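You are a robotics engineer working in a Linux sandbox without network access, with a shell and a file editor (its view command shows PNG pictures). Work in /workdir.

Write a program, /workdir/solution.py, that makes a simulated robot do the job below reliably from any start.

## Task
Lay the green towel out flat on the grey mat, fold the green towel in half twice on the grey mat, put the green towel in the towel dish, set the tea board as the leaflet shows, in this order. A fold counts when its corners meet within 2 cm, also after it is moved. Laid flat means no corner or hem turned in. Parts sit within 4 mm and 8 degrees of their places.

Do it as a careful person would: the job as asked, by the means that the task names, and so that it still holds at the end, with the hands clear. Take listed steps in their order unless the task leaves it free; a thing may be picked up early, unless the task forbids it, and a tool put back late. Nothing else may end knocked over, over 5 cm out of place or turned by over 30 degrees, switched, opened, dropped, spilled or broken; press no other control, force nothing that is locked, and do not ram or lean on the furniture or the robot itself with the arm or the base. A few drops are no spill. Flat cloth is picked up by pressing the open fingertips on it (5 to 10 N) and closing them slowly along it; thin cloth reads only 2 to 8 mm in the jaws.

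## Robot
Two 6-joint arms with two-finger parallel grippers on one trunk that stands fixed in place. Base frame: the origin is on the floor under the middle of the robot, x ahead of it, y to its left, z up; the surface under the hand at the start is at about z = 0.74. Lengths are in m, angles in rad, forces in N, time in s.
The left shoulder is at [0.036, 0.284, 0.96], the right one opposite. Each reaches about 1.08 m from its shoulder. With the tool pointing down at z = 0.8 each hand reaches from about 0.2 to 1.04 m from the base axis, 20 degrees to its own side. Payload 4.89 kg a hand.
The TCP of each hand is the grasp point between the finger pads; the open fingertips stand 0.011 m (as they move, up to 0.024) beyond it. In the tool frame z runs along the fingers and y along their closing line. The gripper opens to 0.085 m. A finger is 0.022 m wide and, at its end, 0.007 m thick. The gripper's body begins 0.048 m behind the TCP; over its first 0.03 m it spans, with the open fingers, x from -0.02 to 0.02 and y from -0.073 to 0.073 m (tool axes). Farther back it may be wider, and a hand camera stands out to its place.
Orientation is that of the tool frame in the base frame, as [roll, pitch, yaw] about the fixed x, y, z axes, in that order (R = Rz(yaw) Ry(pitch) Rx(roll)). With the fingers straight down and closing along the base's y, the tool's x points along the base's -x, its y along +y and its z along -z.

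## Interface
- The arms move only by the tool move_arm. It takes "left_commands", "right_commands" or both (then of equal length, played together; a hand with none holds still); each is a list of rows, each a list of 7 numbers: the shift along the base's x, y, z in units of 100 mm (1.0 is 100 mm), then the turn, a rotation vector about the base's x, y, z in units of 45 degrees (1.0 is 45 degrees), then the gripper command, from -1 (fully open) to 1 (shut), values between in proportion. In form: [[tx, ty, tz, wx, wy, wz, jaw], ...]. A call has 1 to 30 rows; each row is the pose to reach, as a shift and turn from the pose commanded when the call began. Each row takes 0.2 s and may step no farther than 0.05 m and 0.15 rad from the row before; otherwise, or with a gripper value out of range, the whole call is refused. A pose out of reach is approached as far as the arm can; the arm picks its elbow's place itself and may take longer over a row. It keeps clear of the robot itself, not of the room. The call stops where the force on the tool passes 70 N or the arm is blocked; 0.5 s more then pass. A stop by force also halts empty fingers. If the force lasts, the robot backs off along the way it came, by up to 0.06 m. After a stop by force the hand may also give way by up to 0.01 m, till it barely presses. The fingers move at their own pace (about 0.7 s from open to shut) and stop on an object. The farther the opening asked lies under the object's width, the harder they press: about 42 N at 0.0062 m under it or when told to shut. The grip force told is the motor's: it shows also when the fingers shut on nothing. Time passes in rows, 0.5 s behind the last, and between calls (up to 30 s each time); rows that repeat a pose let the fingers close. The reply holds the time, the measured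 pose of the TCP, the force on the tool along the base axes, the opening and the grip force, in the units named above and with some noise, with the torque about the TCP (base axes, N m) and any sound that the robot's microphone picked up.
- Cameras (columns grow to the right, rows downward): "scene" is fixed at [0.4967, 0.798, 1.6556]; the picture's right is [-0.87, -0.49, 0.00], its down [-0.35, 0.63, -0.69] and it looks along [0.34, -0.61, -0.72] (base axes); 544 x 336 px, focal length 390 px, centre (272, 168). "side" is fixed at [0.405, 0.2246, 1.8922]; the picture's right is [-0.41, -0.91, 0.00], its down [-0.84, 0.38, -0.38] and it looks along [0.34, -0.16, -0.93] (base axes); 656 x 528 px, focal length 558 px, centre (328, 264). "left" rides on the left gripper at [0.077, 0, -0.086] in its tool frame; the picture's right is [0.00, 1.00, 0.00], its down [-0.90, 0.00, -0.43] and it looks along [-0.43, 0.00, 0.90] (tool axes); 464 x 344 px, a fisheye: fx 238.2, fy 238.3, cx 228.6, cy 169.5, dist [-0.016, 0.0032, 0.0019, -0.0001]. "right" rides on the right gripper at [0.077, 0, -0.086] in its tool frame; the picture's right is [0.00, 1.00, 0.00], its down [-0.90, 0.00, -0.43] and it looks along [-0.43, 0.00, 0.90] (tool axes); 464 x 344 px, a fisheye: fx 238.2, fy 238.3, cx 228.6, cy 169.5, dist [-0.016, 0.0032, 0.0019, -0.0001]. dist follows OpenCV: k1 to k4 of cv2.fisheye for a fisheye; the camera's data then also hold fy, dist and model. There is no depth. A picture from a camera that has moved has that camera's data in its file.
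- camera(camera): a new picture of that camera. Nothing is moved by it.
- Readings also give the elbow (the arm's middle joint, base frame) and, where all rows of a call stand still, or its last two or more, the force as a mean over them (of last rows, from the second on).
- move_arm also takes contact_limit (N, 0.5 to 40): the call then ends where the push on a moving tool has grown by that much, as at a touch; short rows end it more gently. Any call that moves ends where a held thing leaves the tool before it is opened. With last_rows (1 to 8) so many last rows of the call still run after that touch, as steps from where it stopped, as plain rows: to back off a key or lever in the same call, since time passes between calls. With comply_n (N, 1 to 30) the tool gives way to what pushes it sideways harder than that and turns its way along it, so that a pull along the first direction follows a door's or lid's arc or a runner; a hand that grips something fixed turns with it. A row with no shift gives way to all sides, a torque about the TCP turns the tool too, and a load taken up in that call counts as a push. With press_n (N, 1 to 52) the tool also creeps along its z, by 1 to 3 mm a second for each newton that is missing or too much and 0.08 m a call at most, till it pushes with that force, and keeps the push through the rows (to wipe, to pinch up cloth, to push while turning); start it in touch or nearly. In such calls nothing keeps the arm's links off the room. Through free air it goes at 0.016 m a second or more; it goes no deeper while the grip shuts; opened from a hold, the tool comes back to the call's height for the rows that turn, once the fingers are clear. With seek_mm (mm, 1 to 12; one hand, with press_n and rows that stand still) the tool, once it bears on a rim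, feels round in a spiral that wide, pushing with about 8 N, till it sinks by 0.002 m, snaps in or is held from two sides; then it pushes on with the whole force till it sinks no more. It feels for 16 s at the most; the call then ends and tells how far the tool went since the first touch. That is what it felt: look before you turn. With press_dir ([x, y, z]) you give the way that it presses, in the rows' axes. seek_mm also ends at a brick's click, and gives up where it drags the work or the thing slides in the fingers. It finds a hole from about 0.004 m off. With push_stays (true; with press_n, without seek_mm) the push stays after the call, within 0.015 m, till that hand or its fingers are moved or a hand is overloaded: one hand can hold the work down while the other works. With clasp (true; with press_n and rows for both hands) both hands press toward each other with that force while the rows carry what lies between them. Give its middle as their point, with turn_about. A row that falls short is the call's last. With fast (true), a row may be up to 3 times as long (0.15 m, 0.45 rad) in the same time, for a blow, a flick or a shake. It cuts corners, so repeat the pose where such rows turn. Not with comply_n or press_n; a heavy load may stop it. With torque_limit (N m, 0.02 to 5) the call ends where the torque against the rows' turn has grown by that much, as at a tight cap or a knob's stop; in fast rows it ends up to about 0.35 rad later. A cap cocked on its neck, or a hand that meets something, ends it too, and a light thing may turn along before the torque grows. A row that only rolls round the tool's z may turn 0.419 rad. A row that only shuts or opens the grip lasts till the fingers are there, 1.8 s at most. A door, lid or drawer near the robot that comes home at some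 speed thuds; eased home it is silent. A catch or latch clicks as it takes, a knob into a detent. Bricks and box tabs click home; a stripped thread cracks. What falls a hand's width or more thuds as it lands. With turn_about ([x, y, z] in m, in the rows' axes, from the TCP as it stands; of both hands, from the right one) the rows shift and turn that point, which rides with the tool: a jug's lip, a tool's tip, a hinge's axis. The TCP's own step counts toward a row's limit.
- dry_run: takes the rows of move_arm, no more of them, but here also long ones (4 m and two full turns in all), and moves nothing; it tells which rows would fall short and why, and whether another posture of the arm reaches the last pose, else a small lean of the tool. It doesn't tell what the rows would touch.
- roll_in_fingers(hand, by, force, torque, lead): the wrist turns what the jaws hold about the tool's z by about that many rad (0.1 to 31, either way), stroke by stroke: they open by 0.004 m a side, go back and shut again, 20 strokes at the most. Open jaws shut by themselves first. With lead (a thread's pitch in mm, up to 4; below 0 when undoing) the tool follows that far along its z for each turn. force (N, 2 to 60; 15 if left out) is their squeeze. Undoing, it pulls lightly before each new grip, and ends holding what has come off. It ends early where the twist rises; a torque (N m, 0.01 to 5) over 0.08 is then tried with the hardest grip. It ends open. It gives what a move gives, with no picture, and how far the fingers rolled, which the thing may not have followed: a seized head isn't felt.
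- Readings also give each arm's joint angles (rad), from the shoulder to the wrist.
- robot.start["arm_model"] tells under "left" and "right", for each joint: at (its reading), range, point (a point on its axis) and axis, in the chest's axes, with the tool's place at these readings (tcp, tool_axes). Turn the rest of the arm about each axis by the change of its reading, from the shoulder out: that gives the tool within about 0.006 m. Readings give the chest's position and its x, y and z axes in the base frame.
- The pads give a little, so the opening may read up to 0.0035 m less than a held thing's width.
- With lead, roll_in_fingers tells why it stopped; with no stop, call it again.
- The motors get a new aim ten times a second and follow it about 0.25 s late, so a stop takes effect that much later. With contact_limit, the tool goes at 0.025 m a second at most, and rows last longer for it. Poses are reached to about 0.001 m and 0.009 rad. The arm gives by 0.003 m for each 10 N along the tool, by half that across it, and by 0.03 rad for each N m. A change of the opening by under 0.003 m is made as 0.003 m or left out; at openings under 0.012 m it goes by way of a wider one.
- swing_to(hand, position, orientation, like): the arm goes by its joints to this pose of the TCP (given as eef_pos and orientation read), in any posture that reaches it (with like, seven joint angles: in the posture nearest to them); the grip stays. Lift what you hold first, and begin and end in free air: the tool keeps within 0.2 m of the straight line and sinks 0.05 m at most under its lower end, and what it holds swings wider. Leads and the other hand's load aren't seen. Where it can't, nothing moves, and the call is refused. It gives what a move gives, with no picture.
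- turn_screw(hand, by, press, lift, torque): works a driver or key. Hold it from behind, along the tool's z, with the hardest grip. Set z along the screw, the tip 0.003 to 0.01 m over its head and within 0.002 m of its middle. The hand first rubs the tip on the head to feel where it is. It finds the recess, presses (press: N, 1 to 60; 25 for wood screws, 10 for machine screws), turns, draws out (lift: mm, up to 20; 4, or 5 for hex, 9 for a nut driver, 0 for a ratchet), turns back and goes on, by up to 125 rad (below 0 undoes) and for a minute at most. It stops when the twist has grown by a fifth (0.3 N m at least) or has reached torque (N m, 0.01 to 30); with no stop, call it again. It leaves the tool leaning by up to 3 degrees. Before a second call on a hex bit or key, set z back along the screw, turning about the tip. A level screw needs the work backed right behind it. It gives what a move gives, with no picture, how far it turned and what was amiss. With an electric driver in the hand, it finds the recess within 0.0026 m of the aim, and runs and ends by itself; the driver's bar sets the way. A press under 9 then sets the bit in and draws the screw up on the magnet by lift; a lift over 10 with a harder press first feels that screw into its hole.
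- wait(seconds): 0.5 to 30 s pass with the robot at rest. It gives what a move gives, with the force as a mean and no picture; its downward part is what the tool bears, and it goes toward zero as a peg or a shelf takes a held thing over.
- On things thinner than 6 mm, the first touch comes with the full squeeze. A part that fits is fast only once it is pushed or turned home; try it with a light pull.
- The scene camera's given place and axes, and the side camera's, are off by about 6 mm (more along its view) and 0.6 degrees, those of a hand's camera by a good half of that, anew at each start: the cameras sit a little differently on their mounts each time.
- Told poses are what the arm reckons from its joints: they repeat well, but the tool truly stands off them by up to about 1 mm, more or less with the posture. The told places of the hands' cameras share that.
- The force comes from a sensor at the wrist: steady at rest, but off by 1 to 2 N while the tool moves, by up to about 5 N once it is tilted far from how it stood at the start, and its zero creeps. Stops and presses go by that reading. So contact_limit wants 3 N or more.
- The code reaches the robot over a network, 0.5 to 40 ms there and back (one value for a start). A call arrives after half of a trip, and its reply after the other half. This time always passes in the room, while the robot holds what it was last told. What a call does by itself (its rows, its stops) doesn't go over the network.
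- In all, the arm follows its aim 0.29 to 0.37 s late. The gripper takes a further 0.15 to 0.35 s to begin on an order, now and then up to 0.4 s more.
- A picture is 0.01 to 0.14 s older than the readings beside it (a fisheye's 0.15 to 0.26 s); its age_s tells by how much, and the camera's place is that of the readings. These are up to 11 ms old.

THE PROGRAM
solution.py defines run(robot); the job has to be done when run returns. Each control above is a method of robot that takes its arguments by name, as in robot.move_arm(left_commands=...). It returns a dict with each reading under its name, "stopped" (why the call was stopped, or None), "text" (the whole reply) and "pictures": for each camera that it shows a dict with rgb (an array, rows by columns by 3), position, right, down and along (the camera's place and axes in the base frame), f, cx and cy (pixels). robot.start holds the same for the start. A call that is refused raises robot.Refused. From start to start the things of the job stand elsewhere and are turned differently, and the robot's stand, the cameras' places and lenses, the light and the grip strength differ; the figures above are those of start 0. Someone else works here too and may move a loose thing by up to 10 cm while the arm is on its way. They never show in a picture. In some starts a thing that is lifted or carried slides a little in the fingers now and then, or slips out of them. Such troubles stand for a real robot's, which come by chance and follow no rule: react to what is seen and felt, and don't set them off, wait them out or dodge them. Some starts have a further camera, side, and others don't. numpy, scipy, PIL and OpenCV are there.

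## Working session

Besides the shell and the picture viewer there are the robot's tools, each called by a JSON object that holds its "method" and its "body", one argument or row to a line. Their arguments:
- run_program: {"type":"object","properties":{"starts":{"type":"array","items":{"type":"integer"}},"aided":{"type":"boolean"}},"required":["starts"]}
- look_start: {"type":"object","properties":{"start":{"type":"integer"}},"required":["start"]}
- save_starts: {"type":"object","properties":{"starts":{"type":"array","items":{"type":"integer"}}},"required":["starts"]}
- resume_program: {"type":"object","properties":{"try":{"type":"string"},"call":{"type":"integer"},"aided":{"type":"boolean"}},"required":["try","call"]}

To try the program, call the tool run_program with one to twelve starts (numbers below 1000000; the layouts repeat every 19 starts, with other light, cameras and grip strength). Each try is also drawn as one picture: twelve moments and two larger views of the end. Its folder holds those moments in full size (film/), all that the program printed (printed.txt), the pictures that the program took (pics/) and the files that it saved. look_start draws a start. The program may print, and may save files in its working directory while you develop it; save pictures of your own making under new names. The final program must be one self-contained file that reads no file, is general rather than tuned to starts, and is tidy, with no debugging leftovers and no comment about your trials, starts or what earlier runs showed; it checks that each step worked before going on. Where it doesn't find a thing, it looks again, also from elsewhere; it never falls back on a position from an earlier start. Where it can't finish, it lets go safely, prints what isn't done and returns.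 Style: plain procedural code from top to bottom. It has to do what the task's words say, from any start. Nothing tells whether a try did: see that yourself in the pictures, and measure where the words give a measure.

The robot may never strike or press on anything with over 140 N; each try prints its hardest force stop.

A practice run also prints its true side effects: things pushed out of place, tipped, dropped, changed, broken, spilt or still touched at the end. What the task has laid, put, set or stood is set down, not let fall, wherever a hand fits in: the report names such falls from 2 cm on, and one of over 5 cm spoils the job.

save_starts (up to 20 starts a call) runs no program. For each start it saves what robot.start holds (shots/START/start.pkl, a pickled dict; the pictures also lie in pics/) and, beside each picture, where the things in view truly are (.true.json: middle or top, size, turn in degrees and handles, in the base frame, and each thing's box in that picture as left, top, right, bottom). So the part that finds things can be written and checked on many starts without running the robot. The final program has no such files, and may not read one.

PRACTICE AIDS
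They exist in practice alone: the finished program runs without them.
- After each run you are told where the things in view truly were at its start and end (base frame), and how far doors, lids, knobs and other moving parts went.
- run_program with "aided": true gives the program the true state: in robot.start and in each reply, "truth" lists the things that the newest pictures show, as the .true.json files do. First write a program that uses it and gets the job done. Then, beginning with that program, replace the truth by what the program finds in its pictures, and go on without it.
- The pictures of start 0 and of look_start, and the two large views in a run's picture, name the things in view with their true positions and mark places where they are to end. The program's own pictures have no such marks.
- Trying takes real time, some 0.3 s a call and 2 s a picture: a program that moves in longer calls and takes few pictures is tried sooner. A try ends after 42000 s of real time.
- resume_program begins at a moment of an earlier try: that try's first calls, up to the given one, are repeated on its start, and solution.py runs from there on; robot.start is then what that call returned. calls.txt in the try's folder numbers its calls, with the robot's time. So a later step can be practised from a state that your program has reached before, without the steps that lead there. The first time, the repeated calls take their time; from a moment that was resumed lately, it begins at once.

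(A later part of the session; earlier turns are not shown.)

```bash
cd /workdir && wc -l dev/*.py && cat mk.sh && cat dev/lib.py
```

```text
   33 dev/dbg.py
   29 dev/e11.py
   10 dev/e12.py
   25 dev/e13.py
   27 dev/e14.py
   12 dev/e19.py
   21 dev/evtip.py
   82 dev/f2.py
   50 dev/fake.py
  340 dev/fl.py
  270 dev/lib.py
   14 dev/mv.py
   50 dev/off.py
    6 dev/pv.py
  204 dev/see.py
   15 dev/sm.py
    5 dev/st.py
   16 dev/state.py
   33 dev/stub.py
   12 dev/sv.py
   11 dev/zoom.py
 1265 total
#!/bin/bash
cd /workdir; cat dev/lib.py dev/see.py dev/dbg.py "$@" > solution.py; python3 -m py_compile solution.py
import re

import numpy as np
import cv2
from scipy import ndimage, optimize
from scipy.spatial.transform import Rotation as Rot

HANDS = ("left", "right")
DOWN = np.diag([-1.0, 1.0, -1.0])
UP = np.array([0.0, 0.0, 1.0])
TOP = 0.741
MAT = 0.42
DISH = 0.205
TOWEL = 0.317
BOARD = (0.176, 0.138)
S = {}


class Trouble(Exception):
    """A step did not go as it should."""


def V(*a):
    return np.array(a, float)


def flat(a):
    return V(np.cos(a), np.sin(a), 0)


def lifted(p, z=0.0):
    return V(p[0], p[1], z)


def angle(v):
    return np.arctan2(v[1], v[0])


def wrap(a):
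    return (a + np.pi) % (2 * np.pi) - np.pi


def unit(v):
    v = np.asarray(v, float)
    return v / (np.linalg.norm(v) + 1e-12)


def turn(axis, angle):
    return Rot.from_rotvec(unit(axis) * angle).as_matrix()


def tool(yaw=0.0, lean=0.0, toward=0.0):
    """Fingers down, turned by yaw, then leaned so that they point toward that heading."""
    return turn([np.sin(toward), -np.cos(toward), 0], lean) @ turn([0, 0, 1], yaw) @ DOWN


def begin(robot):
    S.update(robot=robot, now=robot.start, jaw={}, fix={h: np.zeros(6) for h in HANDS})
    for h in HANDS:
        w = robot.start[h + "_gripper_width"]
        S["jaw"][h] = 0.0 if w < 0.015 else w


def pose(h):
    r = S["now"]
    return np.array(r[h + "_eef_pos"]), Rot.from_euler("xyz", r[h + "_orientation"]).as_matrix()


def note(r):
    S["now"] = r
    return r


def rows_for(h, path):
    p0, R0 = pose(h)
    return [[*((p - p0) / 0.1), *(Rot.from_matrix(R @ R0.T).as_rotvec() / (np.pi / 4)),
             float(np.clip(1 - 2 * w / 0.085, -1, 1))] for p, R, w in path]


def between(h, a, b, t, twist=0.0):
    rv = Rot.from_matrix(b[1] @ a[1].T).as_rotvec()
    return (a[0] + (b[0] - a[0]) * t, Rot.from_rotvec(rv * t).as_matrix() @ a[1] @ turn([0, 0, 1], twist * t),
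            a[2] + (b[2] - a[2]) * t)


def unwinding(h, a, b):
    """The whole turn about the tool's z, if any, that keeps the last joint off its stop between two poses."""
    rolls = [links(h, *between(h, a, b, t)[:2])["roll"] for t in np.linspace(0, 1, 9)]
    return np.unwrap(rolls)[-1] - rolls[-1]


def move(left=None, right=None, step=0.045, spin=0.14, hold=0, **opts):
    """Each hand gets a list of waypoints (p, R, opening); None entries keep the last."""
    goals = {h: g for h, g in (("left", left), ("right", right)) if g is not None}
    goals = {h: (g if isinstance(g, list) else [g]) for h, g in goals.items()}
    last = {h: (*pose(h), S["jaw"][h]) for h in goals}
    paths = {h: [] for h in goals}
    for k in range(max(map(len, goals.values()))):
        nxt, twist, n = {}, {}, 1
        for h, g in goals.items():
            w = tuple(g[min(k, len(g) - 1)]) + (None,) * 3
            nxt[h] = tuple(last[h][i] if w[i] is None else w[i] for i in range(3))
            twist[h] = unwinding(h, last[h], nxt[h])
            turned = between(h, last[h], nxt[h], 0.01, twist[h])[1] @ last[h][1].T
            n = max(n, np.linalg.norm(nxt[h][0] - last[h][0]) / step, 100 * Rot.from_matrix(turned).magnitude() / spin)
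        n = int(np.ceil(n))
        for h in goals:
            paths[h] += [between(h, last[h], nxt[h], t, twist[h]) for t in np.arange(1, n + 1) / n]
        last = nxt
    for h in goals:
        paths[h] += [paths[h][-1]] * hold
    for h in goals:
        for p, R, _ in paths[h]:
            if not feasible(h, p, R, -0.003):
                log("INFEASIBLE", h, p.round(3), {k: np.round(v, 3).tolist() for k, v in links(h, p, R).items() if k not in ("elbow", "across")})
                raise Trouble("a place is out of the " + h + " arm's reach")
    for first in range(0, len(paths[h]), 30):
        rows = {h: paths[h][first:first + 30] for h in goals}
        r = note(S["robot"].move_arm(**{h + "_commands": rows_for(h, rows[h]) for h in goals}, **opts))
        why = r["stopped"] or ""
        row = re.search(r"row (\d+)", why)
        last = (int(row[1]) if row else len(rows[h])) - 1
        S["jaw"].update({h: rows[h][last][2] for h in goals})
        if "left the tool" in why:
            say("flicker")
            return move(**{h: paths[h][first + last:] for h in goals}, step=step, spin=spin, **opts)
        if why and "contact_limit" in opts:
            break
        if why or "out of reach" in r["text"]:
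            say("STOPPED")
            raise Trouble(why or "an arm fell short")
    return r


def go(h, *way, **opts):
    return move(**{h: list(way)}, **opts)


def shot(h, name=""):
    return corrected(S["robot"].camera(camera=h)["pictures"][h], S["fix"][h])


def axes(pic):
    return np.array([pic["right"], pic["down"], pic["along"]], float)


def project(pic, P):
    q = (np.asarray(P, float) - pic["position"]) @ axes(pic).T
    if "dist" not in pic:
        return q[..., :2] / np.maximum(q[..., 2:], 1e-6) * pic["f"] + [pic["cx"], pic["cy"]]
    r = np.hypot(q[..., 0], q[..., 1]) + 1e-12
    t = np.arctan2(r, q[..., 2])
    d = t * (1 + sum(k * t ** (2 * i + 2) for i, k in enumerate(pic["dist"]))) / r
    return q[..., :2] * d[..., None] * [pic["f"], pic["fy"]] + [pic["cx"], pic["cy"]]


def rays(pic, uv):
    m = (np.asarray(uv, float) - [pic["cx"], pic["cy"]]) / [pic["f"], pic.get("fy", pic["f"])]
    if "dist" not in pic:
        q = np.concatenate([m, np.ones_like(m[..., :1])], -1)
    else:
        d = np.linalg.norm(m, axis=-1, keepdims=True) + 1e-12
        t = d
        for _ in range(5):
            t = d / (1 + sum(k * t ** (2 * i + 2) for i, k in enumerate(pic["dist"])))
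        q = np.concatenate([m / d * np.sin(t), np.cos(t)], -1)
    q = q @ axes(pic)
    return q / np.linalg.norm(q, axis=-1, keepdims=True)


def on_plane(pic, uv, z):
    d = rays(pic, uv)
    return pic["position"] + d * ((z - pic["position"][2]) / d[..., 2:])


def links(h, p, R):
    """Elbow, forearm end and wrist centre for a tool pose, the reach to spare and the last joint's turn."""
    model = S["robot"].start["arm_model"][h]
    base = np.array(model["point"][0]) + S["robot"].start["chest position"]
    side = 1.0 if h == "right" else -1.0
    wrist = p - 0.242 * R[:, 2]
    d = wrist - base
    a = np.arctan2(d[1], d[0]) - side * np.arcsin(min(1.0, 0.134 / np.hypot(d[0], d[1])))
    out, across = np.array([np.cos(a), np.sin(a), 0]), np.array([-np.sin(a), np.cos(a), 0])
    u = unit(np.cross(R[:, 2], across))
    end = wrist - 0.1 * u - side * 0.134 * across
    r, z = (end - base) @ out, (end - base)[2]
    far = np.hypot(r, z)
    rise = np.arctan2(z, r) + np.arccos(np.clip((far ** 2 + 0.425 ** 2 - 0.392 ** 2) / (0.85 * far), -1, 1))
    elbow = base + 0.425 * (np.cos(rise) * out + [0, 0, np.sin(rise)])
    bend = np.arctan2(u[2], u @ out) - np.arctan2((end - elbow)[2], (end - elbow) @ out)
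    return dict(elbow=elbow, end=end, wrist=wrist, across=side * across, spare=0.817 - far, bend=bend,
                roll=np.arctan2(-R[:, 1] @ u, -R[:, 0] @ u), skew=abs(R[:, 2] @ across))


def feasible(h, p, R, spare=0.015):
    k = links(h, p, R)
    clear = all(k[j][2] > 0.872 - max(0, 0.565 - k[j][0]) for j in ("end", "wrist"))
    return clear and k["spare"] > spare and k["skew"] < 0.93 and abs(k["roll"]) < 3.03 and k["bend"] < 3.12 - 3 * spare


def width(h):
    return S["now"][h + "_gripper_width"]


def heading(h, p):
    """The direction in which the arm stretches to reach p."""
    base = np.array(S["robot"].start["arm_model"][h]["point"][0]) + S["robot"].start["chest position"]
    d = (p - base)[:2]
    return angle(d) + (1 if h == "left" else -1) * np.arcsin(0.134 / np.linalg.norm(d))


def point(head, lean, roll=0.0):
    """Fingers leaned from straight down toward a heading, then rolled about their own line."""
    return tool(head, lean, head) @ turn(UP, roll)


def upright(h, p, yaw, level=0.62, spare=0.016, least=0.0):
    """Fingers down and turned by yaw; leaned only as far as the reach needs, up to level about their closing line."""
    out = flat(heading(h, p))
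    side = flat(yaw) * (1 if flat(yaw) @ out > 0 else -1)
    for k in np.arange(least, 1.2, 0.02):
        R = turn(np.cross(out, UP), max(0, k - level)) @ tool(yaw, min(k, level), angle(side))
        if links(h, over(p, R, 0.0), R)["spare"] > spare:
            break
    return R


def tip_length(opening):
    """How far the fingertips stand beyond the TCP."""
    return 0.024 - 0.05715 * (1 - np.sqrt(1 - ((opening / 2 - 0.0054) / 0.05715) ** 2))


def fingertips(h):
    p, R = pose(h)
    return p + R[:, 2] * tip_length(min(width(h), 0.085))


def over(p, R, opening):
    """The TCP's place at which the lowest point between the fingertips is at p."""
    return p - R[:, 2] * tip_length(opening) - R[:, 0] * 0.011 * np.clip(-R[2, 0] * 10, -1, 1)


def resting(p, R, opening=0.0):
    """The waypoint that brings the lower fingertip to p's height."""
    return over(p + UP * abs(R[2, 1]) * (opening / 2 + 0.007), R, opening), R, opening


def tips(h, p, yaw, opening=0.0, **leaning):
    """The waypoint that brings the fingertips to p, as upright as the reach allows."""
    return resting(p, upright(h, p, yaw, **leaning), opening)


def at_height(h, z):
    """The waypoint straight over or under the hand at that height, drawn in as far as the reach needs."""
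    p, R = pose(h)
    p = lifted(p, z)
    while links(h, p, R)["spare"] < 0.005:
        p = p - 0.004 * flat(heading(h, p))
    return (p,)


def above(h, z):
    return at_height(h, max(pose(h)[0][2], z))


def wrench(h):
    """The force on the tool, and the torque about the middle between the fingertips."""
    force, torque = (V(*S["now"][h + key]) for key in ("_wrist_force", "_torque"))
    return force, torque - np.cross(fingertips(h) - pose(h)[0], force)
```

```bash
cd /workdir && cat dev/see.py
```

```text
def plan_view(pic, centre, half, z, res=0.001):
    """The picture laid onto the plane z: columns run along x and rows along y, from centre - half."""
    ticks = np.arange(-half, half, res)
    X, Y = np.meshgrid(centre[0] + ticks, centre[1] + ticks)
    uv = project(pic, np.stack([X, Y, np.full_like(X, z)], -1)).astype(np.float32)
    return cv2.remap(pic["rgb"].astype(np.float32), uv[..., 0], uv[..., 1], cv2.INTER_LINEAR)


def sample(image, uv):
    """The image's values at these pixel places; zero outside it."""
    at = [uv[..., 1], uv[..., 0]]
    if image.ndim == 2:
        return ndimage.map_coordinates(image.astype(np.float32), at, order=1)
    return np.stack([sample(image[..., k], uv) for k in range(3)], -1)


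def balanced(view):
    """Colours relative to the pale table top, which makes up the brightest part of a plan view."""
    light = view.sum(-1)
    low, high = np.percentile(light[light > 30], [85, 97])
    return view / np.median(view[(light >= low) & (light <= high)], 0)


def find_rectangle(mask, centre, half, res, size, yaws):
    """Middle, yaw and fit (up to 1) of the rectangle of that size that the mask fills best while it leaves its rim free."""
    reach = int((np.hypot(*size) / 2 + 0.02) / res)
    X, Y = np.meshgrid(*[np.arange(-reach, reach + 1) * res] * 2)
    best = (None, 0.0, -1.0)
    for yaw in yaws:
        out = np.maximum(abs(X * np.cos(yaw) + Y * np.sin(yaw)) - size[0] / 2, abs(Y * np.cos(yaw) - X * np.sin(yaw)) - size[1] / 2)
        parts = ((out < 0, 0.5), ((out < 0) & (out > -0.014), 0.5), ((out >= 0) & (out < 0.014), -0.7))
        kernel = sum(part * weight / part.sum() for part, weight in parts)
        _, fit, _, at = cv2.minMaxLoc(cv2.filter2D(mask.astype(np.float32), -1, kernel, borderType=cv2.BORDER_CONSTANT))
        if fit > best[2]:
            best = (V(*(np.array(at) * res + centre[:2] - half), 0), yaw, fit)
    return best


def find_mat(pic, centre):
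    r, g, b = np.moveaxis(balanced(plan_view(pic, centre, 0.55, TOP, 0.004)), -1, 0)
    grey = (g > 0.3) & (g < 0.8) & (b > 0.97 * r) & (b < 1.35 * r) & (abs(g - r) < 0.12 * g)
    middle, yaw, fit = find_rectangle(grey, centre, 0.55, 0.004, (MAT, MAT), np.arange(-0.2, 0.21, 0.04))
    log("mat", middle, yaw, fit)
    return (middle, yaw) if fit > 0.4 else None


def find_dish(pic, centre):
    r, g, b = np.moveaxis(balanced(plan_view(pic, centre, 0.3, TOP + 0.017, 0.002)), -1, 0)
    wood = (r > 1.12 * g) & (r < 2.4 * g) & (b < 1.1 * g) & (g < 0.42)
    middle, yaw, fit = find_rectangle(wood, centre, 0.3, 0.002, (DISH, DISH), np.arange(-0.78, 0.78, 0.03))
    log("dish", middle, yaw, fit)
    return (middle, yaw) if fit > 0.45 else None


def find_board(pic, centre):
    r, g, b = np.moveaxis(balanced(plan_view(pic, centre, 0.3, TOP + 0.017, 0.002)), -1, 0)
    wood = (r > 1.1 * g) & (b < 0.78 * g) & (g > 0.35)
    middle, yaw, fit = find_rectangle(wood, centre, 0.3, 0.002, BOARD, np.arange(0, np.pi, 0.04))
    log("board", middle, yaw, fit)
    return (middle, yaw) if fit > 0.4 else None


def mat_edges(pic, middle, yaw, search):
    """Pixels on the mat's four edges, with the number of the edge that each lies on."""
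    found = []
    across = np.arange(-search, search, 0.0005)
    for k in range(4):
        out = flat(yaw + k * np.pi / 2)
        points = (lifted(middle, TOP) + np.linspace(-0.19, 0.19, 40)[:, None, None] * np.cross(UP, out)
                  + (MAT / 2 + across)[:, None] * out)
        pixels = project(pic, points)
        for uv, rgb in zip(pixels, sample(pic["rgb"], pixels)):
            light = rgb.mean(1)
            dark, pale = rgb[:8].mean(0) + 1, rgb[-8:].mean(0) + 1
            ratio = dark / pale
            if 0.45 < ratio.mean() < 0.8 and np.ptp(ratio) < 0.12 and light.min() > 0.85 * dark.mean() > 30:
                i = np.argmax(ndimage.gaussian_filter1d(light, 3, order=1))
                if 8 < i < len(across) - 9:
                    found.append((*uv[i], k))
    return np.array(found).reshape(-1, 3)


def corrected(pic, fix):
    """The picture with its camera shifted and turned on its mount."""
    right, down, along = Rot.from_rotvec(fix[3:6]).as_matrix() @ axes(pic)
    return dict(pic, position=pic["position"] + fix[:3] @ axes(pic), right=right, down=down, along=along)


def calibrate(pics, middle, yaw):
    """How a hand's camera sits on its mount and where the mat lies, from views of the mat's edges."""
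    x = np.r_[np.zeros(6), middle[:2], yaw, MAT / 2]
    for search in (0.022, 0.012):
        edges = [mat_edges(corrected(pic, x), x[6:8], x[8], search) for pic in pics]

        def errors(x):
            out = [x[:3] / 0.003, x[3:6] / 0.006, [(x[9] - MAT / 2) / 0.001]]
            for pic, e in zip(pics, edges):
                points = on_plane(corrected(pic, x), e[:, :2], TOP)
                normal = np.stack([np.cos(x[8] + e[:, 2] * np.pi / 2), np.sin(x[8] + e[:, 2] * np.pi / 2)], 1)
                far = np.linalg.norm(points - pic["position"], axis=1)
                out.append((((points[:, :2] - x[6:8]) * normal).sum(1) - x[9]) / (0.002 * far))
            return np.concatenate(out)

        x = optimize.least_squares(errors, x, loss="cauchy", x_scale=0.003).x
    log("calibrated", (x[:6] * 1000).round(1), x[6:].round(4), [len(e) for e in edges], np.median(abs(errors(x))).round(2))
    return x[:6], V(x[6], x[7], 0), x[8]


def greenness(rgb):
    r, g, b = np.moveaxis(np.asarray(rgb, np.float32), -1, 0)
    return np.minimum(g - r, g - b) / (g + r + 8)


def towel_mask(pic, centre, half, z):
    """The largest green patch of a plan view."""
    mask = greenness(cv2.GaussianBlur(plan_view(pic, centre, half, z), (0, 0), 1.2)) > 0.015
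    labels, count = ndimage.label(ndimage.binary_opening(mask, np.ones((3, 3))))
    sizes = np.bincount(labels.ravel())[1:]
    return ndimage.binary_fill_holes(labels == 1 + np.argmax(sizes)) if count and sizes.max() > 4000 else None


def outline(pic, centre, z=TOP + 0.002, half=0.36):
    """The towel's outline on the table as points 1 mm apart, anticlockwise."""
    mask = towel_mask(pic, centre, half, z)
    if mask is None:
        return None
    c = cv2.findContours(mask.astype(np.uint8), cv2.RETR_EXTERNAL, cv2.CHAIN_APPROX_NONE)[0][0][:, 0].astype(float)
    if cv2.contourArea(c.astype(np.float32), True) < 0:
        c = c[::-1]
    c = np.mean([np.roll(c, k, 0) for k in range(-2, 3)], 0)
    s = np.r_[0, np.cumsum(np.linalg.norm(np.roll(c, -1, 0) - c, axis=1))]
    c = np.stack([np.interp(np.arange(0, s[-1]), s[:-1], c[:, k], period=s[-1]) for k in (0, 1)], 1)
    return c * 0.001 + np.asarray(centre)[:2] - half


def line(points):
    """Middle and direction (from the first to the last point) of a straight line through the points."""
    m = points.mean(0)
    d = np.linalg.svd(points - m, full_matrices=False)[2][0]
    return m, d * np.sign(d @ (points[-1] - points[0]))


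def meet(a, b):
    t = np.linalg.solve(np.c_[a[1], -b[1]], b[0] - a[0])
    return a[0] + a[1] * t[0]


def vertices(rim, arm=45):
    """Outward corners of an outline: place, the directions of both sides away from it, and their angle."""
    a, b = rim - np.roll(rim, 14, 0), np.roll(rim, -14, 0) - rim
    bend = np.arctan2(a[:, 0] * b[:, 1] - a[:, 1] * b[:, 0], (a * b).sum(1))
    peak = np.max([np.roll(bend, k) for k in range(-14, 15)], 0)
    out = []
    for i in np.flatnonzero((bend == peak) & (bend > 0.5)):
        before, after = (line(rim[(i + k * np.arange(8, arm)) % len(rim)]) for k in (-1, 1))
        opening = np.arccos(np.clip(before[1] @ after[1], -1, 1))
        p = meet(before, after) if 0.3 < opening < 2.6 else rim[i]
        out.append(dict(p=lifted(p), before=lifted(before[1]), after=lifted(after[1]), angle=opening))
    return out


def box(rim):
    """Corners of the rectangle that fits an outline: near right, far right, far left, near left."""
    yaw = np.radians((cv2.minAreaRect((rim * 1000).astype(np.float32))[2] + 45) % 90 - 45)
    sides = []
    for k in range(4):
        out = flat(yaw + (k - 1) * np.pi / 2)[:2]
        depth, along = rim @ out, rim @ [-out[1], out[0]]
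        near = (depth > depth.max() - 0.03) & (along > along.min() + 0.025) & (along < along.max() - 0.025)
        sides.append((out * (np.median(depth[near]) if near.any() else depth.max()), V(-out[1], out[0])))
    return np.array([lifted(meet(sides[k - 1], sides[k])) for k in range(4)])


def extremes(rim):
    """The outline's own four corners, in the order of box."""
    corners = box(rim)
    ahead = angle(corners[1] - corners[0])
    return np.array([lifted(rim[np.argmax(rim @ flat(ahead + (k - 1.5) * np.pi / 2)[:2])]) for k in range(4)])


def hanging_tip(pics, top):
    """The lowest tip of the towel that hangs from top: the lowest part of the space that is green in all views."""
    ticks = np.arange(-0.15, 0.15, 0.004)
    grid = top + np.stack(np.meshgrid(ticks, ticks, -np.arange(0.04, 0.5, 0.004), indexing="ij"), -1)
    solid = np.ones(grid.shape[:3], bool)
    core = solid.copy()
    for pic in pics:
        rgb = cv2.GaussianBlur(pic["rgb"].astype(np.float32), (0, 0), 0.8)
        r, g, b = np.moveaxis(rgb / np.median((rgb + 1) / (rgb[..., 1:2] + 1), (0, 1)), -1, 0)
        faint = np.minimum(2 * g - r - b, 2 * np.minimum(g - r, g - b) + 0.05 * g) > 0.05 * g + 0.25
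        sure = ndimage.binary_opening(faint & (2 * g - r - b > 0.25 * g + 1), np.ones((3, 3)))
        faint = ndimage.binary_dilation(ndimage.binary_closing(faint, np.ones((5, 5))), iterations=2)
        core[core] = sample(sure, project(pic, grid[core])) > 0.5
        solid[solid] = sample(faint, project(pic, grid[solid])) > 0.4
    labels, count = ndimage.label(core, np.ones((3, 3, 3)))
    sizes = np.bincount(labels.ravel())[1:]
    if not count or sizes.max() < 100:
        return None
    core = np.isin(labels, 1 + np.flatnonzero(sizes > 0.1 * sizes.max()))
    points = grid[ndimage.binary_dilation(core, np.ones((3, 3, 3)), 12, solid)]
    low = points[np.argsort(points[:, 2])[:3]].mean(0)
    return lifted(points[(points[:, 2] < low[2] + 0.011) & (np.linalg.norm(points - low, axis=1) < 0.03)].mean(0), low[2])
```

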